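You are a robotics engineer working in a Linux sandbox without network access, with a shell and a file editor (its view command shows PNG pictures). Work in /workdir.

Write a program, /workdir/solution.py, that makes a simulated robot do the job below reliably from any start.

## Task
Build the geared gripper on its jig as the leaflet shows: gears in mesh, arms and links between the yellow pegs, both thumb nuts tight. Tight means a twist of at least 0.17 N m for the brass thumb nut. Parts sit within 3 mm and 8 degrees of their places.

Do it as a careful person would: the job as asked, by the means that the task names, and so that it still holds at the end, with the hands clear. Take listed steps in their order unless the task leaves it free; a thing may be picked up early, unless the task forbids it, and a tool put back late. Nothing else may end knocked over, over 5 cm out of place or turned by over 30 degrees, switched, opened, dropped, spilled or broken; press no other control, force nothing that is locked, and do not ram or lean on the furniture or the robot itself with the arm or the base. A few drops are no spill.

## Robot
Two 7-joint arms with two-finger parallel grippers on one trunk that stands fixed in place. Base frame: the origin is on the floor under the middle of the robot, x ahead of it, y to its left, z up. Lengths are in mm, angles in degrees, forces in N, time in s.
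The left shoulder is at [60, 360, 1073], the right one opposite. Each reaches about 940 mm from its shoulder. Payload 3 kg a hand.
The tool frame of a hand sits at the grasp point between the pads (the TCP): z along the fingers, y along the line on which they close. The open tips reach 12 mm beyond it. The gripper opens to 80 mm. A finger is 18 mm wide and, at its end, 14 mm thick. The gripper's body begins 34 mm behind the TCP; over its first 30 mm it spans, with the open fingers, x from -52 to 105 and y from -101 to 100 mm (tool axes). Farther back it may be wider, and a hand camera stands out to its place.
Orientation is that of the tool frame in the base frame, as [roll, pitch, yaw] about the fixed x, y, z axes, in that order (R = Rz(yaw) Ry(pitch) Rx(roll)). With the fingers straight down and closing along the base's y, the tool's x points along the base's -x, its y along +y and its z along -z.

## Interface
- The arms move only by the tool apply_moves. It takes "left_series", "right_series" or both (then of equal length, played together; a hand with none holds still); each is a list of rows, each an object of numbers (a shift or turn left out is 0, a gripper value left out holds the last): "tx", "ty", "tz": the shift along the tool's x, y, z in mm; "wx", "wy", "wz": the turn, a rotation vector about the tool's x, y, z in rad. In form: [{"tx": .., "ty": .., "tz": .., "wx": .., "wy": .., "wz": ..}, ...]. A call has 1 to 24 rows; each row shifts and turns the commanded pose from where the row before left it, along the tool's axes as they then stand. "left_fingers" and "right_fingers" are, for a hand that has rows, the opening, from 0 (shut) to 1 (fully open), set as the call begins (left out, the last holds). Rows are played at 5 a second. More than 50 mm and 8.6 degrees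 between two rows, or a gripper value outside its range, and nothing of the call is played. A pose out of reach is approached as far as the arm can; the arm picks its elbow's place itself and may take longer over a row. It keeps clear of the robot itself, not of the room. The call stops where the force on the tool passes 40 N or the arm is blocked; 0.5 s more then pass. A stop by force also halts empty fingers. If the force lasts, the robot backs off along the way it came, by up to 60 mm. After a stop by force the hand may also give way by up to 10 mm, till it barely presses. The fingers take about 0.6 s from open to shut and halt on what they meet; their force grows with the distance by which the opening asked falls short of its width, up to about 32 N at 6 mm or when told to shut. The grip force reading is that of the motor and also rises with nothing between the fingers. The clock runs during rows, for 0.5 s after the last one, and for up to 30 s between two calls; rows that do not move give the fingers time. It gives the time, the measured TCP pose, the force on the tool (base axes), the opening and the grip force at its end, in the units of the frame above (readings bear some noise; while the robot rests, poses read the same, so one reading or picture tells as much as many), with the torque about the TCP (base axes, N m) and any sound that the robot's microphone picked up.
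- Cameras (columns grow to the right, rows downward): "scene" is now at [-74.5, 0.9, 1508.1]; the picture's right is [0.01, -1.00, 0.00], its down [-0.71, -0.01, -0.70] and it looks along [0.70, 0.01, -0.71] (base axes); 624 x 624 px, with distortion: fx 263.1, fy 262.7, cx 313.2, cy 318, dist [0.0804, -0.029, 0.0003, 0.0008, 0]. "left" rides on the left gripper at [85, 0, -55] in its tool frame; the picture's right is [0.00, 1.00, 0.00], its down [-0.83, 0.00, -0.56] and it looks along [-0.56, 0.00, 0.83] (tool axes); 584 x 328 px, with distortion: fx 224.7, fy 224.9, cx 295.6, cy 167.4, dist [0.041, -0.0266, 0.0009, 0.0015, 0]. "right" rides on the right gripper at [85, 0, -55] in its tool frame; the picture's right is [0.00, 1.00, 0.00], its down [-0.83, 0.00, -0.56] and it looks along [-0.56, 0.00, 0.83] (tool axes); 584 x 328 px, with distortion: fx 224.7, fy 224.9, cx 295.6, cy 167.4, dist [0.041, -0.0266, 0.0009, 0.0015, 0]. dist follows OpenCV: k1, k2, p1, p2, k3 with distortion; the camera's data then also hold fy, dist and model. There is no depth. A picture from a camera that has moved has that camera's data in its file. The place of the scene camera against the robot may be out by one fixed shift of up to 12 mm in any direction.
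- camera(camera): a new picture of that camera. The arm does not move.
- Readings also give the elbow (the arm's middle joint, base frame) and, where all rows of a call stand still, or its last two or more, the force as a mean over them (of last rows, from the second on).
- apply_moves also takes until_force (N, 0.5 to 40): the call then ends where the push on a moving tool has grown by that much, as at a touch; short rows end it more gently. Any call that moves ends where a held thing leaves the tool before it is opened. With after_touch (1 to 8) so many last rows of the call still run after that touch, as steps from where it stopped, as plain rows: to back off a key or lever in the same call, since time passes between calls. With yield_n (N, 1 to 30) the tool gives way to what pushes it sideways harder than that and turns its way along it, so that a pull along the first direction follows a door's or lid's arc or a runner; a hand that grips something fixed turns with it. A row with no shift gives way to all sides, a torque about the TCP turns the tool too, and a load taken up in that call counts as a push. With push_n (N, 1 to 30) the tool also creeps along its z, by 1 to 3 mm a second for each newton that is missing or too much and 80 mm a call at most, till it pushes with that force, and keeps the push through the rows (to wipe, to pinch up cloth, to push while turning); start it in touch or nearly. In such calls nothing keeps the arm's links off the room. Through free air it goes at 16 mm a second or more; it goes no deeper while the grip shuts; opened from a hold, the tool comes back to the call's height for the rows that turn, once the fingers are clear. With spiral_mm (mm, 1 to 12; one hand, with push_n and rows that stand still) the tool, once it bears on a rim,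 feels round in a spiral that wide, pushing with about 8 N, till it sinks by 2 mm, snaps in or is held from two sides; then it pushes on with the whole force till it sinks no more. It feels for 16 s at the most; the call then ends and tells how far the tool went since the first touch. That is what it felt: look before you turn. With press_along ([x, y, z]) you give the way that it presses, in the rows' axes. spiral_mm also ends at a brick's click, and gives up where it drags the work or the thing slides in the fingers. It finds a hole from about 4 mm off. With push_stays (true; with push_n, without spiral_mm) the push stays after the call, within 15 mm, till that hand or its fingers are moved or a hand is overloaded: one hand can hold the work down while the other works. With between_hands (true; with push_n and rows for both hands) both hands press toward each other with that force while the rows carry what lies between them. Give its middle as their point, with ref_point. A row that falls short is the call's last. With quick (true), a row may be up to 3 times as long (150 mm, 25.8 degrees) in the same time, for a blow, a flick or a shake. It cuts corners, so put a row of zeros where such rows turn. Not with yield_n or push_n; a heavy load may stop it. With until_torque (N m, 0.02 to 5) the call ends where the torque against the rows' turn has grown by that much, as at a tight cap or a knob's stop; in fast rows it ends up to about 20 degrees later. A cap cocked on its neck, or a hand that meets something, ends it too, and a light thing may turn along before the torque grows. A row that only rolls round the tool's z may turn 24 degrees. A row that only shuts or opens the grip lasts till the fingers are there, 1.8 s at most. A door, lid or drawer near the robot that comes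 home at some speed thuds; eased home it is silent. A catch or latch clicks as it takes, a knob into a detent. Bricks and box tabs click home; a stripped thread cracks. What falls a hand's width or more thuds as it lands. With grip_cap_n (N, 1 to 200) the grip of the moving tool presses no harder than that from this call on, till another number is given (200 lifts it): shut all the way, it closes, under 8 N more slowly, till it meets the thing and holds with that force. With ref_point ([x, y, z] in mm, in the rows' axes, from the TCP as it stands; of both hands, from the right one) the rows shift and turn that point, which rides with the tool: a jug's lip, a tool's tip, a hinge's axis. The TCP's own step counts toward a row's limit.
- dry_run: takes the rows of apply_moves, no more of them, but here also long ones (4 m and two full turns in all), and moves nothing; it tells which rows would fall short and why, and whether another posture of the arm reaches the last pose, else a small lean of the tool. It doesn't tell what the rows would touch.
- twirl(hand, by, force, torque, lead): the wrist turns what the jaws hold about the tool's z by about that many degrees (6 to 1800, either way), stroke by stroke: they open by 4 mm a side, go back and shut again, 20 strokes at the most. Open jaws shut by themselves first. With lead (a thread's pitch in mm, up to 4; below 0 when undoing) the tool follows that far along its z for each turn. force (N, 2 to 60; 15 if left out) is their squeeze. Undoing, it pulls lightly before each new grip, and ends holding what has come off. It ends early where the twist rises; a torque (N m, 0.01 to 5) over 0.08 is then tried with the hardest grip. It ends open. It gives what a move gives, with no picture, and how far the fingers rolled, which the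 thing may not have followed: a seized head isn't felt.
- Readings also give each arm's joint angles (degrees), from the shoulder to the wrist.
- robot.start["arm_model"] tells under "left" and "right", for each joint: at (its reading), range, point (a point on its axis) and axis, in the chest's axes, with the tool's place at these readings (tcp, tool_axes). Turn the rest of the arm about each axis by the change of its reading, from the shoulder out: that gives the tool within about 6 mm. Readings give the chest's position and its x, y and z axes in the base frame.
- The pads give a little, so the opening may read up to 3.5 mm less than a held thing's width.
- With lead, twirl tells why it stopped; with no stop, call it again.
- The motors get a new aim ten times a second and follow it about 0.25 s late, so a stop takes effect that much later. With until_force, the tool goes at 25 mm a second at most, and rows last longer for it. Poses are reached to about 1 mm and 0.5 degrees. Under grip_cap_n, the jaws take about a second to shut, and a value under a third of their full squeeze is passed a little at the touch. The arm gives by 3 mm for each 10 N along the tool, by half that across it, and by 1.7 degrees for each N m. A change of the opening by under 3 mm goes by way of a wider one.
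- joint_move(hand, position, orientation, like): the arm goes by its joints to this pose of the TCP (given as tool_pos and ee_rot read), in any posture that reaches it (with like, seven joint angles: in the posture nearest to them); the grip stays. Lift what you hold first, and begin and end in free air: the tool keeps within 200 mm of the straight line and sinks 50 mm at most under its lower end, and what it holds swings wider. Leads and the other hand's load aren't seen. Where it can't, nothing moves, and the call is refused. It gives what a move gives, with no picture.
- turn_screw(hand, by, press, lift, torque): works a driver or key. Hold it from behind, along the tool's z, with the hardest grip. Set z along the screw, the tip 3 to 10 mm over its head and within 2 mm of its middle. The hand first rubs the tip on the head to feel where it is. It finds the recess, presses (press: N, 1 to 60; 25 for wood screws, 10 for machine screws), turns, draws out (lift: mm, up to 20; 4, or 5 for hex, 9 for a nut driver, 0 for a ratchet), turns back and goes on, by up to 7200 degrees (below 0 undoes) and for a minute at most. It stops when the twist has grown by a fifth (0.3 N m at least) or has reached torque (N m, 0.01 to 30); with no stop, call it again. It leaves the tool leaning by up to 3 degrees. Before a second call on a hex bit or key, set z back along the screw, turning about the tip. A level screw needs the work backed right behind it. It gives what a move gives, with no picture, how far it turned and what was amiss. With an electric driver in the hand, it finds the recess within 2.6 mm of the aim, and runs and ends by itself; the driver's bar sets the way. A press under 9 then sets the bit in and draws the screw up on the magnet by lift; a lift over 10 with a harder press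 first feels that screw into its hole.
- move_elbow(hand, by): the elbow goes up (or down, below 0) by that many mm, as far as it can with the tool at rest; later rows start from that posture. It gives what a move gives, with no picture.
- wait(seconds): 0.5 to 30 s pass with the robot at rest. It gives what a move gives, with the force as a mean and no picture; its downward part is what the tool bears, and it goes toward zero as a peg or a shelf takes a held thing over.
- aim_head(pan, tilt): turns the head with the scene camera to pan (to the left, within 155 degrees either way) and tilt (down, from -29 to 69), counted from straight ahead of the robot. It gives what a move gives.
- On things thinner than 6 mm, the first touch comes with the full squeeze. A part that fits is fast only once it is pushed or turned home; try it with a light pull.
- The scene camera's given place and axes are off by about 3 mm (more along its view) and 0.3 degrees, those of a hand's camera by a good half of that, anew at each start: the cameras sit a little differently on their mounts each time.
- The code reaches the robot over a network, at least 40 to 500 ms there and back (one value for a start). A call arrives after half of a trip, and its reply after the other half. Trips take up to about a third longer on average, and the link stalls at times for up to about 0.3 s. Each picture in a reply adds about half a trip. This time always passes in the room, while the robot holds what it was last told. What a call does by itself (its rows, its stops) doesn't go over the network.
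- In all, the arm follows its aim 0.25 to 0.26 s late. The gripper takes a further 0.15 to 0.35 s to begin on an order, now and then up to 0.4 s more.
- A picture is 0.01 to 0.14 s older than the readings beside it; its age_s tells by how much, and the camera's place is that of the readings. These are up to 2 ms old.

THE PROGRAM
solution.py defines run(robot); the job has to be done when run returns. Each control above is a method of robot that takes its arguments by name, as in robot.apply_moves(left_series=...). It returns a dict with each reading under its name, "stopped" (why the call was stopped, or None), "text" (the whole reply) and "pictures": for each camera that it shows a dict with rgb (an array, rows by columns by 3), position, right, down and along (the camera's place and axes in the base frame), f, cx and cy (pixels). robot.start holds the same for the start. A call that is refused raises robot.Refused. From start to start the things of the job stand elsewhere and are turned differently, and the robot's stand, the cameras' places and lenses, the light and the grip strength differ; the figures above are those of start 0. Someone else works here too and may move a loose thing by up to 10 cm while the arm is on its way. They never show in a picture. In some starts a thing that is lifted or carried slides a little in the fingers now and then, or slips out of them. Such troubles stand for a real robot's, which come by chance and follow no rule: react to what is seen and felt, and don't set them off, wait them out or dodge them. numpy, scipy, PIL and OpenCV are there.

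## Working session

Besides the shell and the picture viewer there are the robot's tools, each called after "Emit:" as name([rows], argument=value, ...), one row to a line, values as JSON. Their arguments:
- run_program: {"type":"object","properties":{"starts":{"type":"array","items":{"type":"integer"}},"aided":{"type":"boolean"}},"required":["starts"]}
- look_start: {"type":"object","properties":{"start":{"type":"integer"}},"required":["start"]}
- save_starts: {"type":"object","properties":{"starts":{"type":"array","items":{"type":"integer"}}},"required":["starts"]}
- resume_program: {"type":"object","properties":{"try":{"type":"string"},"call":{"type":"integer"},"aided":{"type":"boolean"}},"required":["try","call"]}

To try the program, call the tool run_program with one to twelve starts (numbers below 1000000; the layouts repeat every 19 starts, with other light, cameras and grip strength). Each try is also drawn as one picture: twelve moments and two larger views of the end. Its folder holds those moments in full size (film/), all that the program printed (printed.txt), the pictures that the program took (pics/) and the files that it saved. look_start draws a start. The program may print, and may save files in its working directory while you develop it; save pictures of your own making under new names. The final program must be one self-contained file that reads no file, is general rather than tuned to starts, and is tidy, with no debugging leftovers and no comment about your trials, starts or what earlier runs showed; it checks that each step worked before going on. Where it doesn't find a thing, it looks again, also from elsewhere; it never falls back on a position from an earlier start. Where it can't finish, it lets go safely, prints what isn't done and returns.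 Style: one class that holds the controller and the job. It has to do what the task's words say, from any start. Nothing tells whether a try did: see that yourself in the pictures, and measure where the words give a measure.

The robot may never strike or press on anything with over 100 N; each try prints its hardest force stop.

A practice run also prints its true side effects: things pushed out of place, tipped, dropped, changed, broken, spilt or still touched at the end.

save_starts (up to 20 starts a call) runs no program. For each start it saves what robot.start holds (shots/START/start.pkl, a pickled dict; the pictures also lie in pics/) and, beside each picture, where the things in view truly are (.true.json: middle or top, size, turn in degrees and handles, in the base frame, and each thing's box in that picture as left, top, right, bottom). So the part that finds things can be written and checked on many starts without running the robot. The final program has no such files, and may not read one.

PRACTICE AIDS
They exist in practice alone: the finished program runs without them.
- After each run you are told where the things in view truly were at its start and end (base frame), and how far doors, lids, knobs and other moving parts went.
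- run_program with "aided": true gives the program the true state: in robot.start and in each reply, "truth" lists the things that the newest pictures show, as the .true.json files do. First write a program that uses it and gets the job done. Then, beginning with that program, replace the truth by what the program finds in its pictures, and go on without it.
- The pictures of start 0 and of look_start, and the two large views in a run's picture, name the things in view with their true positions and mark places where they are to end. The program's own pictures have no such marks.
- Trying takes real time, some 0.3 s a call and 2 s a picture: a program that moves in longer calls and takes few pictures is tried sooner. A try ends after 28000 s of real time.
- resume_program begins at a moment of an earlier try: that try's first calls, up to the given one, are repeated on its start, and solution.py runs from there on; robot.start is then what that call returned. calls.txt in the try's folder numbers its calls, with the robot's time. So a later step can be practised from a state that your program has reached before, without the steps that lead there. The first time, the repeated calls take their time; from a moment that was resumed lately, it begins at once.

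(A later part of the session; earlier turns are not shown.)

```bash
cd /workdir && cat src/c_space.py
```

```text
# ---------------------------------------------------------------- room for the hands

SIDES = {"left": 1, "right": -1}
TIP = 12.0
TOOL = np.diag([-1.0, 1, -1, 1])
CAMERA = frame(-85, 0, 55, yaw=90, roll=145.79)
# Boxes round the gripper's body, its camera and the wrist: x, y and z ranges in the hand's frame.
BODY = [(-20, 20, -101, 101, 34, 50), (-31, 31, -101, 101, 50, 105), (20, 52, -18, 18, 42, 80),
        (-110, -20, -22, 22, 48, 80), (-45, 45, -45, 45, 105, 170)]
# From roomy to tight: the gap between an open finger and the part, the margin round the hand, the cost.
ROOM = (6.0, 4.0, 0), (4.0, 2.5, 1), (3.0, 1.2, 3), (2.0, 0.5, 7)
# Where a hand looks over its side of the table: ahead of the jig, aside of it, above the table, turned outward.
LOOKOUTS = (-90, 110, 170, 0), (20, 130, 170, 0), (20, 270, 170, 0), (-90, 270, 170, 0), (-40, 470, 280, -30)
CELL, UNSEEN, LEAFLET_LEAN = 4, 200.0, 0.3


def shoulder(hand):
    return np.array([60.0, 360.0 * SIDES[hand], 1073.0])


def bearing(hand, pose):
    x, y, _ = pose[:3, 3] - shoulder(hand)
    return np.degrees(np.arctan2(y, x))


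def swing(hand, pose):
    """How far the last joint is from the middle of its range."""
    return wrap(heading(pose) - bearing(hand, pose) + 45 * SIDES[hand])


def in_reach(hand, pose):
    to_shoulder = shoulder(hand) - moved(pose, (0, 0, 207))
    along = to_shoulder @ pose[:3, 2]
    return np.hypot(along, norm(to_shoulder - along * pose[:3, 2]) - 88) < 712 and abs(swing(hand, pose)) < 152


def drawn_in(hand, pose):
    """The pose, drawn toward the shoulder until it is well within reach."""
    offset = pose[:2, 3] - shoulder(hand)[:2]
    return frame(*offset * min(0, 780 / norm(offset) - 1)) @ pose


def way(hand, start, end, pace, turn=8.0):
    """Poses from start to end, at most pace and turn apart, turning the way that the wrist can."""
    ends = np.array([[*pose[:3, 3], swing(hand, pose) + bearing(hand, pose) - 45 * SIDES[hand],
                      *Rotation.from_matrix(pose[:3, :3]).as_euler("xyz", degrees=True)[1::-1]]
                     for pose in (start, end)])
    change = ends[1] - ends[0]
    steps = int(np.ceil(max(norm(change[:3]) / pace, norm(change[3:]) / turn, 1)))
    return [frame(*values) for values in np.linspace(*ends, steps + 1)]


def row(start, end):
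    step = TOOL @ inv(start) @ end @ TOOL
    values = *step[:3, 3], *Rotation.from_matrix(step[:3, :3]).as_rotvec()
    return dict(zip(("tx", "ty", "tz", "wx", "wy", "wz"), map(float, values)))


def skin(limits, margin, below, spacing):
    """Points on the bottom and the sides of a box that is grown by the margins."""
    x0, x1, y0, y1, z0, z1 = limits
    ranges = (x0 - margin, x1 + margin), (y0 - margin, y1 + margin), (z0 - below, z1)
    grid = np.stack(np.meshgrid(*[np.linspace(a, b, int((b - a) / spacing) + 2) for a, b in ranges], indexing="ij"), -1)
    return np.vstack([face.reshape(-1, 3) for face in (grid[0], grid[-1], grid[:, 0], grid[:, -1], grid[:, :, 0])])


@lru_cache(maxsize=256)
def hand_points(width, opening, margin):
    """The skin of a hand whose fingers sweep from the opening to the width."""
    points = [skin(limits, margin + 2, 3, 9) for limits in BODY]
    for outer, low, high in FINGER:
        side = skin((-9, 9, width / 2 + margin, opening / 2 + outer, low, high), margin, 0.7, 3 if low < 0 else 6)
        points += [side, side * (1, -1, 1)]
    return np.vstack(points).astype(np.float32)


def clearance(relief, points):
    """How far the lowest of the points is above the relief."""
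    columns, rows = np.rint(points[:, :2] - relief.origin).astype(int).T
    heights = relief.heights[rows.clip(0, relief.heights.shape[0] - 1), columns.clip(0, relief.heights.shape[1] - 1)]
    return np.min(points[:, 2] - heights)


def stance(relief, hand, pose, width, most_lift=0.0, rooms=ROOM):
    """The cheapest way to open the hand at a pose, or up to most_lift above it; None if there is no room."""
    best = None
    for gap, margin, cost in rooms if in_reach(hand, pose) else ():
        if best is None or cost < best.cost:
            opening = min(width + 2 * gap, 80)
            lift = max(0.0, -clearance(relief, moved(pose, hand_points(width, opening, margin))))
            if lift <= most_lift and (best is None or cost + lift < best.cost):
                best = Record(cost=cost + lift, pose=raised(pose, lift), lift=lift, opening=opening)
    return best


def make_chart(jig):
    """A map of how high things may stand above the table; it starts out unseen."""
    x, y, z = jig.pose[:3, 3]
    ground = np.stack(np.meshgrid(x + np.arange(-340, 340, CELL), y + np.arange(-640, 640, CELL)), -1)
    return Record(ground=ground, table=z - JIG_HEIGHT, jig=moved(jig.pose, (125, 0, 0)),
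                  heights=np.full(ground.shape[:2], UNSEEN), covered=np.zeros(ground.shape[:2], bool))


def carve(chart, view, known):
    """Lowers the chart wherever the view looks through to the table, and notes what known things cover."""
    hidden = grown(outline_mask(view, view.occluders), 4)
    table = (~grown(~view.masks["lit table"], 1) & ~hidden).astype(np.uint8)
    _, labels, stats, _ = cv2.connectedComponentsWithStats(table)
    if not table.any() or stats[1:, 4].max() < 8000:
        return
    table = labels == stats[1:, 4].argmax() + 1
    covered = grown(outline_mask(view, known), 6) & ~hidden
    chart.covered |= sample(covered, project(view, at_height(chart.ground, chart.table))) > 0.5
    for height in (0, 5, *range(10, int(UNSEEN), 10)):
        pixels = project(view, at_height(chart.ground, chart.table + height))
        clear = sample(table | (covered & (height >= 40)), pixels) > 0.9
        chart.heights[clear & (chart.heights > height)] = height


def make_relief(chart, things):
    """The chart at 1 mm, with the air before the table, the leaning leaflet and the known things."""
    heights, (x, y) = chart.heights.copy(), np.moveaxis(chart.ground, -1, 0)
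    bare = heights == 0
    if bare.any():
        top = cv2.fillConvexPoly(np.zeros(bare.shape, np.uint8), cv2.convexHull(np.argwhere(bare)[:, ::-1].astype(np.int32)), 1)
        heights[(top > 0) & chart.covered] = 0
        fronts = np.where(bare, x, np.inf).min(1, keepdims=True)
        front = np.median(fronts[np.isfinite(fronts)])
        heights[x < np.where(fronts < front + 50, fronts, front - 60)] = 0
    blocked = np.cumsum((heights > 20) & (x > chart.jig[0] - 20), 1) > 0
    feet = np.where(bare & ~blocked, x, chart.jig[0]).max(1)
    aside = y[:, 0] - chart.jig[1]
    foot = np.percentile(feet[np.abs(aside) < 180], 70)
    heights = cv2.dilate(heights, np.ones((3, 3)))
    for side in (side * aside for side in (1, -1)):
        edge = side[(feet > foot + 30) & (side > 150)].min(initial=250)
        behind = ((0 <= side) & (side < edge + CELL))[:, None] & (x >= foot - 2 * CELL)
        heights[behind] = np.maximum(x[behind] - foot + CELL, 0) / LEAFLET_LEAN
    heights = cv2.resize(heights + chart.table, None, fx=CELL, fy=CELL, interpolation=cv2.INTER_NEAREST)
    origin = chart.ground[0, 0] - (CELL - 1) / 2
    tops = paint(things, lambda points: points[..., :2] - origin, heights.shape, lambda _, __, height: height)
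    return Record(origin=origin, heights=np.maximum(heights, tops))


def grasps(x, y, yaw, width, cost=0.0, tips=2.5, flip_cost=None):
    """Hand poses in a part's frame for one place on it: upright or leaning, and perhaps turned round."""
    return [Record(pose=frame(x, y, tips + 6 * abs(np.sin(np.radians(pitch))), yaw + flip, pitch) @ frame(z=TIP),
                   width=width, upright=pitch == 0, cost=cost + extra + abs(pitch) / 3)
            for flip, extra in [(0, 0)] + [(180, flip_cost)] * (flip_cost is not None)
            for pitch in (0, -10, 10, -20, 20)]


def jaw_grasps(side):
    slant = -18.05 * side
    return sum([grasps(*polar(along, slant), slant, 15.2, cost, flip_cost=2) for along, cost in ((17.75, 0), (9, 2), (27, 2))]
               + [grasps(72, -27.7 * side, yaw, width, FETCH, 11, 0) for yaw, width in ((0, 13.0), (90, 21.8))], [])


# A grasp of this cost serves to fetch a part, but not to mount it.
FETCH = 20
GRASPS = {
    "gear arm": sum([grasps(along, 0, 0, 13.2, cost, flip_cost=FETCH) for along, cost in ((33, 0), (42, 2))]
                    + [grasps(0, 0, yaw, 45.0, FETCH, flip_cost=0) for yaw in (-37.5, -7.5, 22.5)], []),
    "link": sum([grasps(along, 0, 0, 13.4, cost, flip_cost=FETCH) for along, cost in ((41, 0), (44, 1))]
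                + [grasps(along, 0, 0, 13.4, FETCH, flip_cost=0) for along in (3, 22)], []),
    "pinion": grasps(0, 0, 22.5, 11.1, tips=13),
    "left jaw": jaw_grasps(1),
    "right jaw": jaw_grasps(-1),
    "cover": sum([grasps(x, 0, 0, 59.2, cost, flip_cost=2) for x, cost in ((-10, 0), (5, 1), (-22, 2))]
                 + [grasps(x, 0, 0, 59.2, FETCH, flip_cost=0) for x in (-36, 20, 34)], []),
    "nut": grasps(0, 0, 0, 25.0, tips=7.5),
}


def alike(kind, pose):
    """The poses in which a part is the same as in this one."""
    return [pose @ frame(yaw=turn) for turn in range(0, 360, max(SYMMETRY.get(kind, 360), 15))]


def best_stance(relief, hand, kind, pose, grasp, most_lift=0.0):
    """The cheapest stance for a grasp on a part at this pose, with the wrist not far from its middle."""
    options = [stance(relief, hand, twin @ grasp.pose, grasp.width, most_lift) for twin in alike(kind, pose)]
    return min(filter(None, options), default=None,
               key=lambda option: option.cost + abs(wrap(heading(option.pose) - bearing(hand, option.pose))) / 100)
```

```bash
cd /workdir && cat src/d_job.py
```

```text
# ---------------------------------------------------------------- the job


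def seat(kind, place, z=0.0, yaw=0.0, entry=18.3):
    """A part's place in the jig's frame; entry is how far above it the part first meets a pin."""
    return Record(kind=kind, pose=frame(*place, z, yaw), entry=entry)


# In the order of the leaflet.
SEATS = {
    "left gear arm": seat("gear arm", GEAR_PIN, yaw=ARM_ANGLE),
    "right gear arm": seat("gear arm", np.multiply(GEAR_PIN, (1, -1)), yaw=-ARM_ANGLE),
    "pinion": seat("pinion", PINION_PIN, entry=14),
    "left link": seat("link", LINK_PIN, yaw=ARM_ANGLE),
    "right link": seat("link", np.multiply(LINK_PIN, (1, -1)), yaw=-ARM_ANGLE),
    "left jaw": seat("left jaw", polar(ARM, ARM_ANGLE) + GEAR_PIN, THICKNESS, entry=12),
    "right jaw": seat("right jaw", (polar(ARM, ARM_ANGLE) + GEAR_PIN) * (1, -1), THICKNESS, entry=12),
    "cover": seat("cover", (0, 0), COVER_SEAT, entry=17.7),
    "front nut": seat("nut", STUDS[0], COVER_SEAT + THICKNESS, entry=9.2),
    "rear nut": seat("nut", STUDS[1], COVER_SEAT + THICKNESS, entry=9.2),
}
OPEN, HOVER, MOST_DROP = 80.0, 55.0, 3.6
TIGHT, PITCH = 0.25, 1.0
# A held part can slide only between the pads.
SLIDE = 10, 0, 5, 0, 15, 0


class Builder:
    """Works with one hand at a time while the other is parked. A setback raises RuntimeError."""

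    def __init__(self, robot):
        self.robot, self.state = robot, robot.start
        self.hand = "left"
        self.correction = {hand: np.eye(4) for hand in SIDES}
        self.bias = {hand: (camera_pose(robot.start["pictures"][hand]) @ inv(CAMERA))[:3, 3] - self.read("tool_pos", hand)
                     for hand in SIDES}
        self.jig = self.chart = self.held = None
        self.loose, self.mounted, self.done = [], {}, []

    # ------------------------------------------------------------ moving

    def read(self, name, hand=None):
        return np.array(self.state[f"{hand or self.hand}_{name}"], float)

    def pose(self):
        return frame(*self.read("tool_pos") + self.bias[self.hand], *self.read("ee_rot")[::-1]) @ TOOL

    def play(self, rows, opening=None, **options):
        """Plays rows; tells whether they ran to their end."""
        if opening is not None:
            options[self.hand + "_fingers"] = min(opening / OPEN, 1.0)
        for first in range(0, len(rows), 24):
            self.state = self.robot.apply_moves(**{self.hand + "_series": rows[first:first + 24]}, **options)
            if self.held and self.read("gripper_width") < self.held.width - 4:
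                kind, self.held = self.held.kind, None
                raise RuntimeError(f"the {kind} slipped out of the fingers")
            if self.state["stopped"]:
                return False
        return True

    def follow(self, poses, rest=0, **options):
        return self.play([row(start, end) for start, end in zip(poses, poses[1:])] + [{}] * rest, **options)

    def go(self, target, rest=0, **options):
        """Moves straight through free air."""
        for _ in range(3):
            if not self.follow(way(self.hand, self.pose(), target, 25 if self.held else 45), rest, **options):
                self.play([{}])
                raise RuntimeError(f"the {self.hand} hand was stopped: {self.state['stopped']}")
            if near(self.pose(), target, 5, 3):
                return
        raise RuntimeError(f"the {self.hand} hand falls short of {target[:3, 3].round()}")

    def travel(self, target, **options):
        """Goes up, across by the shortest way that is clear, and down."""
        start, relief = self.pose(), self.relief()
        lowest = max(start[2, 3], target[2, 3], self.chart.table + 65)
        detours = sorted(product((0, 20, 50, 100, 170), (0, 40, 80, 130)), key=sum)
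        for margin, (lift, back) in [*product((5.0, 0.5), detours), (None, (max(0, self.chart.table + 240 - lowest), 80))]:
            ends = [raised(pose, lowest + lift - pose[2, 3]) for pose in (start, target)]
            route = [ends[0], frame(-back) @ ends[0], frame(-back) @ ends[1], ends[1]]
            if margin is None or self.is_clear(relief, route, margin):
                break
        for stop, following in zip(route, [*route[1:], target]):
            if not near(stop, self.pose(), 3, 2) and not near(stop, following, 3, 2):
                self.go(stop)
        self.go(target, rest=2, **options)

    def is_clear(self, relief, route, margin):
        points = hand_points(0, round(float(self.read("gripper_width"))), margin)
        load = corners(thing(self.held.kind, self.held.offset)) if self.held else np.zeros((1, 3))
        return all(clearance(relief, moved(pose, points)) > margin and clearance(relief, moved(pose, load)) > margin
                   for start, end in zip(route, route[1:]) for pose in way(self.hand, start, end, 12))

    def lower(self, target, pace, force, point=(0, 0, 0)):
        """Goes down gently, bringing a point of the hand to its place in the target; tells whether it got there."""
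        start = self.pose()
        if near(start, target, np.inf, 0.35):
            target = frame(*moved(target, point) - moved(start, point)) @ start
        return self.follow(way(self.hand, start, target, pace), until_force=force)

    def sink(self, depth, pace, force):
        start = self.pose()
        return self.follow(way(self.hand, start, raised(start, -depth), pace), until_force=force)

    def release(self, opening):
        self.held = None
        self.play([{}], opening=opening)

    def park(self):
        rest = frame(420, 470 * SIDES[self.hand], max(1000, self.chart.table + 260 if self.chart else 0))
        (self.travel if self.chart else self.go)(rest, opening=OPEN)

    def use(self, hand):
        if hand != self.hand:
            self.park()
            self.hand = hand

    # ------------------------------------------------------------ seeing

    def assembly(self, without=None):
        return [self.jig] + [thing(SEATS[name].kind, self.jig.pose @ pose)
                             for name, pose in self.mounted.items() if name != without]

    def relief(self, without=()):
        return make_relief(self.chart, self.assembly() + [part for part in self.loose if id(part) not in map(id, without)])

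    def look(self):
        picture = self.robot.camera(camera=self.hand)["pictures"][self.hand]
        camera = camera_pose(picture)
        hand = camera @ inv(CAMERA)
        view = make_view(picture, camera @ self.correction[self.hand],
                         [Record(shape=fingers(self.read("gripper_width")), pose=hand)])
        view.hand = hand
        return view

    def load(self, view):
        return [thing(self.held.kind, view.hand @ self.held.offset)] if self.held else []

    def find_jig(self):
        start = self.pose()
        for y in (None, 0, -200, 200, 400):
            if y is not None:
                self.go(frame(560, y, start[2, 3]), rest=2)
            self.jig = spot_jig(self.look())
            if self.jig:
                return
        raise RuntimeError("the jig is not to be seen")

    def locate_jig(self, view, freedom=FLAT):
        """Follows the jig, which is not fixed to the table."""
        things, others = self.assembly(), self.load(view)
        pose, quality = fit([view], things, others, freedom)
        if quality < SURE["jig"]:
            guesses = search(view, things, self.jig.pose[2, 3], middle(self.jig), 120)
            pose, quality = max((fit([view], carried(things, guess), others, freedom, spans=(9, 5, 3, 2))
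                                 for guess, _ in guesses), key=lambda result: result[1])
        if quality < SURE["jig"]:
            raise RuntimeError("the jig is not where it was")
        self.jig = thing("jig", pose)

    def feel_height(self):
        """Touches a bare spot of the jig's plate with the shut fingers."""
        for height in (130, 90):
            self.go(drawn_in(self.hand, raised(self.jig.pose, height)), rest=2)
            self.locate_jig(self.look(), (30, 30, 30, 30, 0, 0))
        spot = self.jig.pose @ frame(-20, 48 * SIDES[self.hand], TIP + 35)
        self.go(spot, opening=0)
        if self.sink(60, 2, 3):
            raise RuntimeError("the fingers do not meet the jig")
        self.jig.pose[2, 3] = self.pose()[2, 3] - TIP
        self.go(raised(self.pose(), 70))
        self.chart = make_chart(self.jig)

    def calibrate(self):
        """Finds how the hand's camera sits on its mount, from several views of the jig."""
        facing = bearing(self.hand, self.jig.pose)
        x, y, z = self.jig.pose[:3, 3]
        stations = [frame(x, y, z + height, facing + turn) @ frame(-back)
                    for turn, height, back in ((0, 150, 30), (-55, 92, 10), (0, 62, 0), (55, 92, 10))]
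        views, poses = [], []
        for station in stations + [frame(x - 55, y + 110 * SIDES[self.hand], z + 150)]:
            self.go(drawn_in(self.hand, station), rest=2, opening=OPEN)
            views.append(self.look())
            self.locate_jig(views[-1], (30, 30, 10, 30, 0, 0))
            poses.append(self.jig.pose.copy())
            self.jig.pose[2, 3] = z
        self.correction[self.hand], self.jig.pose, quality = adjust_camera(views, poses, self.jig.pose)
        if quality < 0.6:
            self.correction[self.hand] = np.eye(4)
            raise RuntimeError("the views of the jig do not agree")
        for view in views:
            carve(self.chart, view, [self.jig])

    def scan(self, anew=None):
        """Brings the list of loose parts and the chart up to date with what the hand sees."""
        view = self.look()
        view.occluders += self.load(view)
        fixed, known, doubtful = self.assembly(), [], []
        for part in self.loose:
            others = fixed + [other for other in self.loose if other is not part]
            shown, coloured = in_sight(view, part, others)
            part.fresh = False
            if shown < 0.75 and part is not anew or norm(middle(part) - view.pose[:3, 3]) > 380:
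                known.append(part)
                continue
            pose, quality = fit([view], [part], others)
            if quality > SURE[part.kind] and part is not anew:
                part.pose = pose
                known.append(part)
            elif coloured > 0.45 and part is not anew:
                doubtful.append(part)
        found = detect(view, PARTS, self.chart.table, fixed + known)
        for part in found:
            part.fresh = norm(middle(part) - view.pose[:3, 3]) < 230
        self.loose = known + found + [part for part in doubtful
                                      if all(norm(middle(part) - middle(new)) > 25 for new in found)]
        carve(self.chart, view, fixed + self.loose)

    def survey(self, wanted=None, turn=0):
        """Looks over the hand's side of the table, until a part of the wanted kind is known."""
        side, (x, y, _) = SIDES[self.hand], middle(self.jig)
        for ahead, aside, height, yaw in LOOKOUTS:
            if any(part.kind == wanted for part in self.loose):
                return
            self.travel(drawn_in(self.hand, frame(x + ahead, y + side * aside, self.chart.table + height,
                                                  side * yaw + turn)), opening=OPEN)
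            self.scan()

    def seek(self, kind):
        for turn in (0, 35, -35):
            for hand in sorted(SIDES, key=lambda other: other != self.hand):
                if not any(part.kind == kind for part in self.loose):
                    self.use(hand)
                    self.survey(kind, turn)
        if not any(part.kind == kind for part in self.loose):
            raise RuntimeError(f"no {kind} is to be seen")

    # ------------------------------------------------------------ planning

    def seat(self, name):
        """Where a part is to go, as its mounted neighbours lie."""
        pose, mounted = SEATS[name].pose, self.mounted
        if name == "right gear arm":
            pose = pose @ frame(yaw=np.clip(ARM_ANGLE - heading(mounted["left gear arm"]), -0.7, 0.7))
        elif name == "pinion":
            pose = pose @ frame(yaw=-1.5 * (heading(mounted["right gear arm"]) + ARM_ANGLE))
        elif name.endswith("jaw"):
            side = name.split()[0]
            first, second = (complex(*moved(mounted[f"{side} {part}"], (ARM, 0, 0))[:2]) for part in ("gear arm", "link"))
            span = complex(JAW_SPAN[0], JAW_SPAN[1] * SIDES[side])
            centre = (first + second) / 2
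            pose = (frame(centre.real, centre.imag, THICKNESS, np.angle((second - first) / span, deg=True))
                    @ frame(-span.real / 2, -span.imag / 2))
        return self.jig.pose @ pose

    def holds(self, relief, kind, pose, most_lift=0.0, mounting=False):
        """All the ways to have a hand on a part at this pose, cheapest first."""
        found = []
        for hand, grasp in product(SIDES, GRASPS[kind]):
            if not mounting or grasp.cost < FETCH and (grasp.upright or kind != "nut"):
                option = best_stance(relief, hand, kind, pose, grasp, most_lift)
                found += [Record(hand=hand, grasp=grasp, stance=option, cost=option.cost + grasp.cost)] if option else []
        return sorted(found, key=lambda hold: hold.cost)

    def takes(self, part, without=()):
        found = self.holds(self.relief([part, *without]), part.kind, part.pose)
        for take in found:
            take.part, take.onward = part, None
            away = norm((take.stance.pose - self.pose())[:2, 3]) / 100 + abs(wrap(heading(take.stance.pose) - heading(self.pose()))) / 30
            take.cost += 1.5 if take.hand != self.hand else min(away, 1.0)
        return found

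    def plan(self, name):
        """The part to take next and how; one that can't go straight to its seat is first laid elsewhere."""
        kind = SEATS[name].kind
        self.seek(kind)
        parts = [part for part in self.loose if part.kind == kind]
        mounts = self.holds(self.relief(), kind, self.seat(name), MOST_DROP, mounting=True)
        if not mounts:
            raise RuntimeError(f"no hand has room to mount the {name}")
        takes = sorted((take for part in parts for take in self.takes(part)), key=lambda take: take.cost)
        direct = [(take.cost + mount.stance.cost, take) for take, mount in product(takes, mounts)
                  if take.hand == mount.hand and take.grasp is mount.grasp]
        if direct:
            return min(direct, key=lambda option: option[0])[1]
        for take in takes[:8]:
            take.onward = mounts[:8]
            if self.free_spot(take.part, take.hand, take.grasp, take.onward):
                return take
        for part, other in product(parts, self.loose):
            if other is not part and norm(middle(other) - middle(part)) < 120 and self.takes(part, [other]):
                takes += sorted(self.takes(other), key=lambda take: take.cost)[:1]
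        if not takes:
            raise RuntimeError(f"no hand has room to take the {kind}")
        takes[0].onward = []
        return takes[0]

    def free_spot(self, part, hand, grasp, onward):
        """A stance that lays a part on the bare table, such that one of the onward holds can take it."""
        relief, best = self.relief([part]), None
        bare = ndimage.binary_erosion(self.chart.heights == 0, iterations=3)
        room = ndimage.distance_transform_edt(relief.heights[::CELL, ::CELL] < self.chart.table + 1) * CELL
        spots = self.chart.ground[::6, ::6][(bare & (room > 20))[::6, ::6]]
        origin = self.chart.ground[0, 0]
        home = thing(part.kind, frame())
        for spot in sorted(spots, key=lambda spot: norm(spot - moved(self.jig.pose, (-60, 0, 0))[:2]))[:120]:
            for yaw in sorted(range(0, SYMMETRY.get(part.kind, 360), 30), key=lambda yaw: abs(wrap(yaw))):
                pose = frame(*spot, self.chart.table, yaw) @ frame(*-middle(home)[:2])
                columns, rows = np.rint((moved(pose, corners(home))[:, :2] - origin) / CELL).astype(int).T
                if not bare[rows, columns].all() or room[rows, columns].min() < 12:
                    continue
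                down = best_stance(relief, hand, part.kind, pose, grasp, 0.5)
                ups = [(best_stance(relief, hold.hand, part.kind, pose, hold.grasp), hold) for hold in onward if down]
                costs = [up.cost + hold.cost - onward[0].cost for up, hold in ups if up] if onward else [0]
                if down and costs and (best is None or down.cost + min(costs) < best.cost):
                    best = Record(cost=down.cost + min(costs), pose=down.pose, opening=down.opening)
                    if best.cost < 1:
                        return best
        return best

    # ------------------------------------------------------------ handling parts

    def pick(self, name):
        """Takes the next part for this seat, after a last look from right above it."""
        for looks in range(9):
            take = self.plan(name)
            hover = raised(take.stance.pose, HOVER)
            if take.part.fresh and take.hand == self.hand and near(self.pose(), hover, 25, 25):
                break
            self.use(take.hand)
            self.travel(hover, opening=OPEN)
            self.scan(anew=take.part)
        else:
            raise RuntimeError(f"the {take.part.kind} does not stay in sight")
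        part, target = take.part, take.stance.pose
        part.fresh = False
        self.go(hover, opening=take.stance.opening, rest=2)
        if not all(self.lower(raised(target, height), pace, 6) for height, pace in ((26, 5), (10, 4), (0, 3))):
            raise RuntimeError(f"the fingers met something beside the {part.kind}")
        self.play([{}], opening=0)
        width = self.read("gripper_width")
        if not -3.5 < width - take.grasp.width < 1:
            self.release(take.stance.opening)
            raise RuntimeError(f"the fingers shut to {width} mm on the {part.kind}")
        self.loose = [other for other in self.loose if other is not part]
        self.held = Record(kind=part.kind, width=width, grasp=take.grasp)
        self.measure_hold(part, target)
        return take

    def measure_hold(self, part, target):
        """Notes how the part lies in the fingers while it is still level on the table."""
        view, held = self.look(), self.held
        pose = view.hand @ inv(held.grasp.pose) @ frame(*held.grasp.pose[:3, 3])
        along = moved(inv(view.hand), target[:3, 3])[0]
        pose = frame(*pose[:3, 3] + along * view.hand[:3, 0], heading(pose)) @ frame(*-held.grasp.pose[:3, 3])
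        pose[2, 3] = part.pose[2, 3]
        others = self.assembly() + self.loose
        fitted, quality = fit([view], [thing(part.kind, pose)], others, (3, 1, 0, 0 if part.kind in SYMMETRY else 1, 0, 0))
        pose = fitted if quality > SURE[part.kind] and near(fitted, pose, 3, 3) else pose
        held.offset = held.first = inv(view.hand) @ pose
        held.reference = inv(view.hand) @ fit([view], [thing(part.kind, pose)], others, SLIDE, view.hand)[0]

    def check_hold(self, view):
        """Follows the part if it has slid in the fingers."""
        held, others = self.held, self.assembly() + self.loose
        expected = held.offset @ inv(held.first) @ held.reference
        pose, quality = fit([view], [thing(held.kind, view.hand @ expected)], others, SLIDE, view.hand, (6, 3, 2))
        slid = inv(view.hand) @ pose @ inv(held.reference) @ held.first
        if quality > SURE[held.kind] and not near(slid, held.offset, 0.8, 2):
            held.offset = slid
        return quality

    def put_down(self, onward=()):
        """Lays the held part on a free spot of the table."""
        held = self.held
        for _ in range(3):
            grasp = Record(pose=inv(held.offset), width=held.grasp.width)
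            spot = (self.free_spot(held, self.hand, grasp, onward) or self.free_spot(held, self.hand, grasp, ())
                    or self.free_spot(held, self.hand, held.grasp, ()))
            if not spot:
                raise RuntimeError(f"there is no free spot for the {held.kind}")
            if near(self.pose(), raised(spot.pose, HOVER), 10, 10):
                break
            self.travel(raised(spot.pose, HOVER))
            self.scan()
        self.travel(raised(spot.pose, HOVER))
        if self.lower(raised(spot.pose, 8), 5, 5):
            self.sink(7.7, 1.5, 3)
        lying = self.pose() @ held.offset
        self.release(spot.opening)
        self.loose.append(thing(held.kind, frame(*lying[:2, 3], self.chart.table, heading(lying))))
        self.go(raised(self.pose(), HOVER))

    def approach(self, name):
        """The stance that holds the part on its seat, or as little above it as the fingers allow."""
        grasp = Record(pose=inv(self.held.offset), width=self.held.grasp.width)
        if self.held.kind == "nut":
            start = self.strokes(name)[0]
            return Record(pose=frame(*self.seat(name)[:3, 3], heading(start.pose) - heading(grasp.pose)) @ grasp.pose,
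                          opening=start.opening, lift=0)
        found = best_stance(self.relief(), self.hand, self.held.kind, self.seat(name), grasp, MOST_DROP)
        if not found:
            raise RuntimeError(f"there is no room to mount the {name} as it is held")
        return found

    def bring_over(self, name):
        """Holds the part just over its pins, by a close look at the jig and at the part."""
        for looks in range(5):
            target = self.approach(name)
            underside = (target.pose @ self.held.offset)[2, 3] - self.jig.pose[2, 3]
            hover = raised(target.pose, 34 - underside)
            if looks and near(self.pose(), hover, 8, 6):
                break
            self.travel(hover)
            view = self.look()
            self.locate_jig(view)
            self.check_hold(view)
        else:
            raise RuntimeError(f"the place of the {name} does not hold still")
        point = self.held.offset[:3, 3]
        entry = raised(target.pose, SEATS[name].entry + 1.2 - target.lift)
        self.go(hover)
        for _ in range(4):
            if not all(self.lower(raised(entry, height), 2, 5, point) for height in (3.5, 0)):
                raise RuntimeError(f"the {name} met something over its place")
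            if norm((moved(self.pose(), point) - moved(entry, point))[:2]) < 0.4:
                break
        return target

    def mount(self, name):
        """Slips the held part over its pins and checks that it lies on its seat."""
        target = self.bring_over(name)
        if not self.sink(self.pose()[2, 3] - target.pose[2, 3], 1.5, 4) and self.pose()[2, 3] > target.pose[2, 3] + 1:
            raise RuntimeError(f"the {name} does not go down")
        lying = self.pose() @ self.held.offset
        self.release(target.opening)
        self.mounted[name] = inv(self.jig.pose) @ raised(lying, -target.lift)
        self.mounted[name] = frame(*self.mounted[name][:2, 3], SEATS[name].pose[2, 3], heading(self.mounted[name]))
        self.verify(name)

    def verify(self, name):
        self.go(raised(self.pose(), 35))
        self.play([{}, {}], opening=OPEN)
        view, kind = self.look(), SEATS[name].kind
        self.locate_jig(view)
        for other, pose in self.mounted.items():
            item = thing(SEATS[other].kind, self.jig.pose @ pose)
            pose, quality = fit([view], [item], self.assembly(other))
            good = quality > SURE[item.kind] and self.is_seated(other, pose)
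            if good and (other == name or in_sight(view, item, self.assembly(other))[0] > 0.5):
                self.mounted[other] = inv(self.jig.pose) @ pose
            elif other == name:
                raise RuntimeError(f"the {name} is not on its seat")

    def is_seated(self, name, pose):
        off = inv(self.seat(name)) @ pose
        kind = SEATS[name].kind
        return norm(off[:2, 3]) < 1.5 and abs(wrap(heading(off), SYMMETRY.get(kind, 360))) < (7 if kind in SYMMETRY else 3)

    # ------------------------------------------------------------ nuts

    def strokes(self, name):
        """The stances of the longest clockwise turn that the hand has room for on a nut, 10 degrees apart."""
        relief, grasp = make_relief(self.chart, self.assembly(name) + self.loose), GRASPS["nut"][0]
        place = self.seat(name)
        first = bearing(self.hand, place) - 45 * SIDES[self.hand] + 140
        options = [stance(relief, self.hand, frame(*place[:3, 3], first - turn) @ grasp.pose, grasp.width, MOST_DROP,
                          ROOM[2:3]) for turn in range(0, 281, 10)]
        longest = max((list(run) for free, run in groupby(options, bool) if free), key=len, default=[])
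        if len(longest) < 7:
            raise RuntimeError(f"there is no room to turn the {name}")
        return longest

    def turn(self, axis, angle, pace, torque):
        """Turns the nut clockwise about the upright axis, following its thread; gives the angle turned."""
        start, hub = self.pose(), frame(*axis)
        turns = np.linspace(0, angle, int(np.ceil(angle / pace)) + 1)
        self.follow([hub @ frame(z=-PITCH * turn / 360, yaw=-turn) @ inv(hub) @ start for turn in turns],
                    until_torque=torque)
        return swing(self.hand, start) - swing(self.hand, self.pose())

    def twist(self):
        readings = []
        for _ in range(3):
            self.play([{}])
            readings.append(self.read("wrist_torque")[2])
        return np.mean(readings)

    def screw_on(self, name):
        """Sets the held nut on its stud and turns it down, stroke by stroke, until it is tight."""
        self.bring_over(name)
        if self.sink(9, 1, 3):
            raise RuntimeError(f"the {name} does not meet its stud")
        self.sink(0.3 * (5 - self.read("force")[2]), 1, 10)
        axis, turned = (self.pose() @ self.held.offset)[:3, 3], 0.0
        for _ in range(40):
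            strokes = self.strokes(name)
            room = swing(self.hand, self.pose()) - swing(self.hand, strokes[-1].pose)
            stroke = self.turn(axis, room - 30, 8, 0.1)
            twist = self.twist()
            while 0.07 < twist < TIGHT and room - stroke > 3:
                stroke += self.turn(axis, min(room - stroke, 12), 1.5, max(TIGHT - twist, 0.04))
                twist = self.twist()
            turned += stroke
            self.release(strokes[0].opening)
            self.mounted[name] = raised(SEATS[name].pose, 0)
            if twist >= TIGHT:
                self.verify(name)
                print(f"{name}: tight with {twist:.2f} N m after {turned / 360:.1f} turns")
                return
            if turned > 9 * 360:
                break
            axis = self.regrip(name)
        raise RuntimeError(f"the {name} does not get tight")

    def regrip(self, name):
        """Swings the open hand back round the nut and grips it again; gives the stud's place."""
        strokes = self.strokes(name)
        back = swing(self.hand, strokes[0].pose) - swing(self.hand, self.pose())
        count = int(np.ceil(back / 23))
        self.play([{"wz": -np.radians(back) / count}] * count + [{}])
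        view = self.look()
        view.occluders.append(self.assembly()[-1])
        held, self.mounted = self.mounted, {other: pose for other, pose in self.mounted.items() if other != name}
        self.locate_jig(view)
        self.mounted = held
        strokes = self.strokes(name)
        target = raised(strokes[0].pose, max(option.lift for option in strokes) - strokes[0].lift + 0.8)
        for _ in range(3):
            if not near(self.pose(), target, 0.35, 1):
                self.lower(target, 2, 8)
        self.play([{}], opening=0)
        if self.read("gripper_width") < GRASPS["nut"][0].width - 4:
            raise RuntimeError(f"the {name} is not on its stud")
        return self.pose()[:3, 3]

    # ------------------------------------------------------------ the whole job

    def prepare(self):
        self.hand = "right"
        self.park()
        self.hand = "left"
        self.find_jig()
        self.feel_height()
        for hand in SIDES:
            if hand != self.hand:
                self.use(hand)
                self.travel(drawn_in(hand, raised(self.jig.pose, 150) @ frame(-30)))
            self.calibrate()
            self.survey()

    def place(self, name):
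        for _ in range(5):
            take = self.pick(name)
            if take.onward is None:
                return (self.screw_on if SEATS[name].kind == "nut" else self.mount)(name)
            self.put_down(take.onward)
        raise RuntimeError(f"no grip on the {name} suits its seat")

    def recover(self):
        """Gets the hand free and empty, and looks at what lies below it."""
        self.go(raised(self.pose(), max(0, self.chart.table + 85 - self.pose()[2, 3])))
        if self.held:
            self.put_down()
        self.go(raised(self.pose(), 40), opening=OPEN, rest=2)
        self.scan()

    def build(self):
        self.prepare()
        for name in SEATS:
            for attempt in range(6):
                try:
                    if attempt:
                        self.recover()
                    self.place(name)
                    self.done.append(name)
                    break
                except RuntimeError as setback:
                    print(f"{name}: {setback}")
                    if name in self.mounted:
                        return
            else:
                return


def run(robot):
    builder = Builder(robot)
    try:
        builder.build()
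    except (RuntimeError, robot.Refused) as failure:
        print("stopped:", failure)
    builder.park()
    missing = [name for name in SEATS if name not in builder.done]
    print("not done: " + ", ".join(missing) if missing else "the gripper is built")
```

```bash
cd /workdir && cat dev/z_debug.py dev/mk.sh dev/load.py dev/d3.py; cat lay.py; ls start0/pics shots
```

```text
# ======== development tracing ========
import traceback, time as _time, pickle as _pk
np.set_printoptions(precision=2, suppress=True, linewidth=200)
def _vec(p):
    return np.r_[p[:3, 3], Rotation.from_matrix(p[:3, :3]).as_euler('xyz', degrees=True)[::-1]].round(2).tolist()
_B = [None]; _N = [0]; _FITLOG = [False]
def _log(*a): print(f"[{_B[0].state['time_s']:6.1f} #{_N[0]}]", *a)
def _wrap(name, before=None, after=None, fitlog=False):
    old = getattr(Builder, name)
    def new(self, *a, **k):
        _B[0] = self
        if before: before(self, *a, **k)
        keep = _FITLOG[0]; _FITLOG[0] = name if fitlog else False
        try: r = old(self, *a, **k)
        finally: _FITLOG[0] = keep
        if after: after(self, r, *a, **k)
        return r
    setattr(Builder, name, new)
_fit = fit
def fit(views, things, *a, **k):
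    r = _fit(views, things, *a, **k)
    if _FITLOG[0]: _log('   fit', _FITLOG[0], things[0].kind, 'q %.2f' % r[1], _vec(inv(things[0].pose) @ r[0]))
    return r
def _truth(self, kind):
    n = {'link': 'straight link', 'pinion': 'drive pinion', 'cover': 'cover plate', 'nut': 'brass thumb nut', 'jig': 'gripper jig'}.get(kind, kind)
    return [(t['centre'], t['yaw'], t['tilt']) for t in getattr(self, 'truth', []) if t['name'] == n]
class _Spy:
    def __init__(s, r): s.r = r; s.start = r.start; s.Refused = r.Refused
    def __getattr__(s, n):
        def call(**k):
            _N[0] += 1; o = getattr(s.r, n)(**k)
            if n == 'camera':
                if 'truth' in o: _B[0].truth = o['truth']
                b = _B[0]
                _SHOTS.append(dict(n=_N[0], hand=b.hand, pic={k: v for k, v in o['pictures'][b.hand].items() if k != 'rgb'}, truth=o.get('truth'), cor=b.correction[b.hand], width=float(b.read('gripper_width')),
                                   jig=None if b.jig is None else b.jig.pose.copy(), mounted=dict(b.mounted), loose=[(p.kind, p.pose) for p in b.loose], held=(b.held.kind, getattr(b.held, 'offset', None)) if b.held else None))
            else:
                h = _B[0].hand
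                extra = [l for l in o['text'].split('\n') if l.strip() and not l.startswith(('left_', 'right_', 'chest', 'head', 'time', 'truth')) and 'allow a turn' not in l]
                if o['stopped'] or extra: _log('   reply', o['stopped'], [e[:160] for e in extra if e[:30] not in str(o['stopped']) and str(o['stopped'])[:30] not in e], o[h + '_tool_pos'], 'F', o[h + '_force'], 'T', o[h + '_wrist_torque'])
            return o
        return call
_SHOTS = []
_wrap('__init__')
_wrap('look')
_wrap('feel_height', after=lambda s, r: _log('jig', _vec(s.jig.pose)))
_wrap('calibrate', after=lambda s, r: _log('cal', s.hand, _vec(s.correction[s.hand]), 'jig', _vec(s.jig.pose)))
_wrap('scan', after=lambda s, r, anew=None: _log('scan', s.hand, ' '.join(f"{p.kind}{'*' * int(p.fresh)}({middle(p)[0]:.0f},{middle(p)[1]:.0f},{heading(p.pose):.0f})" for p in s.loose)))
_wrap('plan', after=lambda s, r, name: _log('plan', name, r.part.kind, r.hand, 'grasp', _vec(r.grasp.pose), 'at', _vec(r.stance.pose), 'cost %.1f' % r.cost, 'open', r.stance.opening, 'direct' if r.onward is None else 'VIA TABLE'))
_wrap('measure_hold', after=lambda s, r, *a: _log('held', s.held.kind, s.held.width, _vec(s.held.offset), 'ref', _vec(s.held.reference)), fitlog=True)
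_wrap('check_hold', after=lambda s, r, *a: _log('hold', 'SLID' if s.held.offset is not s.held.first else 'same', _vec(s.held.offset), _truth(s, s.held.kind)), fitlog=True)
_wrap('locate_jig', fitlog=True)
_wrap('bring_over', after=lambda s, r, name: _log('over', name, 'err', ((s.pose() @ s.held.offset)[:2, 3] - s.seat(name)[:2, 3]), 'lift %.1f' % r.lift, 'open', r.opening))
_wrap('release', before=lambda s, o: _log('release', _vec(s.pose()), 'F', s.read('force'), 'w', s.read('gripper_width')))
_wrap('verify', after=lambda s, r, name: _log('verified', name, _vec(inv(SEATS[name].pose) @ s.mounted[name])), fitlog=True)
_wrap('turn', after=lambda s, r, *a: _log('turn %.0f' % r, 'z %.1f' % s.pose()[2, 3], 'F', s.read('force'), 'T', s.read('wrist_torque')))
_wrap('put_down', before=lambda s, *a: _log('put down'))
_wrap('recover', before=lambda s, *a: _log('RECOVER'))
_run = run
def run(robot):
    t0 = _time.process_time()
    try: _run(_Spy(robot))
    except Exception: traceback.print_exc(file=__import__('sys').stdout)
    b = _B[0]; _log('cpu', _time.process_time() - t0)
    _pk.dump(dict(shots=_SHOTS, chart=b.chart and vars(b.chart)), open('dbg.pkl', 'wb'))
_print = print; _LOGF = open('log.txt', 'w')
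def print(*a, **k):
    _print(*a, file=_LOGF, flush=True)
    if not str(a[0]).startswith('['): _print(*a)
#!/bin/bash
cd /workdir; cat src/[a-y]_*.py > solution.py
[ "$1" = final ] || cat dev/z_debug.py >> solution.py
python -c "import ast;ast.parse(open('solution.py').read())" && wc -l solution.py
import pickle,glob,sys,time
src=''.join(open(f).read() for f in sorted(glob.glob('/workdir/src/[a-y]_*.py')))
open('/workdir/dev/main.py','w').write(src)
from main import *
import main
def campose(pic,cal=np.zeros(6)):
    T=np.eye(4); T[:3,:3]=Rotation.from_matrix(np.array([pic['right'],pic['down'],pic['along']]).T).as_matrix(); T[:3,3]=pic['position']; return T@frame(*cal)
MOUNT=np.eye(4); MOUNT[:3,:3]=Rotation.from_matrix(np.array([[0,1,0],[.827,0,.5622],[.5622,0,-.827]]).T).as_matrix(); MOUNT[:3,3]=(-85,0,55)
def mkview(s,cal=np.zeros(6)):
    w=s['read'][s['hand']+'_gripper_width']; H=campose(s['pic'])@inv(MOUNT)
    return make_view(s['pic'],campose(s['pic'],cal),[Record(shape=fingers(w),pose=H)])
def shots(run): return {s['tag']:s for s in pickle.load(open(f'/workdir/runs/{run}/shots.pkl','rb'))}
def tpose(t):
    n=t['name']; x,y,z=t['centre']; a=t.get('yaw',0)
    if n=='gear arm': return thing('gear arm',frame(x,y,740,a)@frame(-14.3))
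    if n=='straight link': return thing('link',frame(x,y,740,a)@frame(-22.3))
    if n=='cover plate': return thing('cover',frame(x,y,740,a+90)@frame(.85))
    if n=='brass thumb nut': return thing('nut',frame(x,y,740,a))
    if n=='drive pinion': return thing('pinion',frame(x,y,740,a))
    if n=='left jaw': return thing('left jaw',frame(x,y,740,a+90)@frame(-37.6,13.3))
    if n=='right jaw': return thing('right jaw',frame(x,y,740,a+90)@frame(-37.6,-13.3))
    if n=='gripper jig': return thing('jig',frame(x,y,757.8,a+90)@frame(-35))
def draw(view,things,sc=4,pad=14,others=(),size=None):
    P,E,N,n=trace(view,things,others,2)
    allp=np.vstack([moved(t.pose,at_height(s.outline,z)) for t in things for s in t.shape for z in (s.low,s.high)]); u=project(view,allp)
    x0,y0=np.clip(u.min(0)-pad,0,(570,315)).astype(int); x1,y1=np.clip(u.max(0)+pad,10,600).astype(int)
    im=cv2.resize(np.clip(view.rgb[y0:y1,x0:x1]*1.3,0,255).astype(np.uint8),None,fx=sc,fy=sc,interpolation=cv2.INTER_CUBIC)
    f=lambda p:np.round(((p-[x0,y0]+.5)*sc-.5)).astype(np.int32)
    for t in list(things)+view.occluders:
        for s in t.shape:
            for r in [s.slices[0][a:b,:2] for a,b in zip(s.ends,s.ends[1:])]: cv2.polylines(im,[f(project(view,moved(t.pose,at_height(r,s.high))))],True,(0,255,255),1)
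            cv2.polylines(im,[f(project(view,moved(t.pose,at_height(s.outline,s.low))))],True,(0,90,255),1)
    for e in f(E): cv2.circle(im,tuple(map(int,e)),1,(255,0,0),-1)
    return im[::-1,::-1]
def sheet(fn,ims,W=1560):
    rows=[[]];w=0
    for i in ims:
        i=i[:,:W]
        if w+i.shape[1]>W: rows.append([]); w=0
        rows[-1].append(i); w+=i.shape[1]
    out=[]
    for r in rows:
        h=max(i.shape[0] for i in r); r=np.hstack([np.pad(i,((0,h-i.shape[0]),(0,0),(0,0))) for i in r]); out.append(np.pad(r,((0,0),(0,W-r.shape[1]),(0,0))))
    cv2.imwrite(fn,np.vstack(out)[...,::-1])
np.set_printoptions(precision=2,suppress=True,linewidth=170)

def dbg(run):
    run=glob.glob(f'/workdir/runs/{run}*')[0] if '/' not in run else run
    D=pickle.load(open(run+'/dbg.pkl','rb')); out={}
    F=sorted([f for f in glob.glob(run+'/pics/*.png') if not f.split('/')[-1].startswith('000')],key=lambda f:int(f.split('/')[-1].split('_')[0]))
    for s,f in zip(D['shots'],F):
        s['file']=f; out[s['n']]=s
    return out
def dview(s):
    p=dict(s['pic']); p['rgb']=cv2.imread(s['file'])[...,::-1]; c=camera_pose(p); H=c@inv(CAMERA)
    v=make_view(p,c@s['cor'],[Record(shape=fingers(s['width']),pose=H)]); v.hand=H
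    v.jig=thing('jig',s['jig']) if s['jig'] is not None else None
    v.mounted={n:thing(SEATS[n].kind,s['jig']@q) for n,q in s['mounted'].items()}; v.loose=[thing(*l) for l in s['loose']]
    v.held=thing(s['held'][0],H@s['held'][1]) if s['held'] and s['held'][1] is not None else None
    return v
def full(v,sc=1.3): return cv2.resize(np.clip(v.rgb*1.2,0,255).astype(np.uint8)[::-1,::-1],None,fx=sc,fy=sc,interpolation=cv2.INTER_CUBIC)
from load import *
D=dbg('011_start0')
v=dview(D[123]); K=[p for p in v.loose if p.kind!='pinion']
old=main.fit
def f2(*a,**k):
    r=old(*a,**k); print(a[1][0].kind,a[1][0].pose[:2,3],round(heading(a[1][0].pose)),'->',r[0][:2,3],round(heading(r[0])),round(r[1],2)); return r
main.fit=f2
print([p.kind for p in detect(v,PARTS,740.3,[v.jig]+K)])
v=dview(D[172]); A=[v.jig]+list(v.mounted.values()); f2([v],[A[-1]],A[:-1]); ims=[draw(v,[A[-1]],4,others=A[:-1])]
v=dview(D[146]); A=[v.jig]+list(v.mounted.values()); f2([v],[A[-1]],A[:-1]); ims+=[draw(v,[A[-1]],4,others=A[:-1])]
v=dview(D[138]); A=[v.jig]+list(v.mounted.values()); f2([v],[v.held],A);ims+=[draw(v,[v.held],4,others=A)]
v=dview(D[158]); A=[v.jig]+list(v.mounted.values()); f2([v],[v.held],A);ims+=[draw(v,[v.held],4,others=A)]
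v=dview(D[123]); ims+=[draw(v,[p for p in v.loose if p.kind=='pinion'],5)]
sheet('../pics/a.png',ims)
import pickle,json
for i in range(19):
    th={}
    for c in ['scene','left','right']:
        for t in json.load(open(f'shots/{i}/pics/000_{c}.true.json'))['things']:
            th[(t['name'],tuple(t['centre']))]=t
    lf=[t for t in th.values() if t['name']=='ink pad']
    jg=[t for t in th.values() if t['name']=='gripper jig']
    j=jg[0]['centre'] if jg else ([lf[0]['centre'][0]+67,lf[0]['centre'][1]+440] if lf else [0,0])
    print(i,j,jg[0]['yaw'] if jg else None,end=' | ')
    for k,t in sorted(th.items()):
        if t['name'] in ('gear arm','straight link','left jaw','right jaw','drive pinion','cover plate','brass thumb nut'):
            print(t['name'].replace('brass thumb ','').replace('straight ','').replace('drive ','').replace(' plate','').replace('gear ','').replace('left ','L').replace('right ','R'),int(t['centre'][0]-j[0]),int(t['centre'][1]-j[1]),int(t['yaw']),end='; ')
    print()
shots:
0
1
10
11
12
13
14
15
16
17
18
2
3
4
5
6
7
8
9

start0/pics:
000_left.json
000_left.png
000_right.json
000_right.png
000_scene.json
000_scene.png
```

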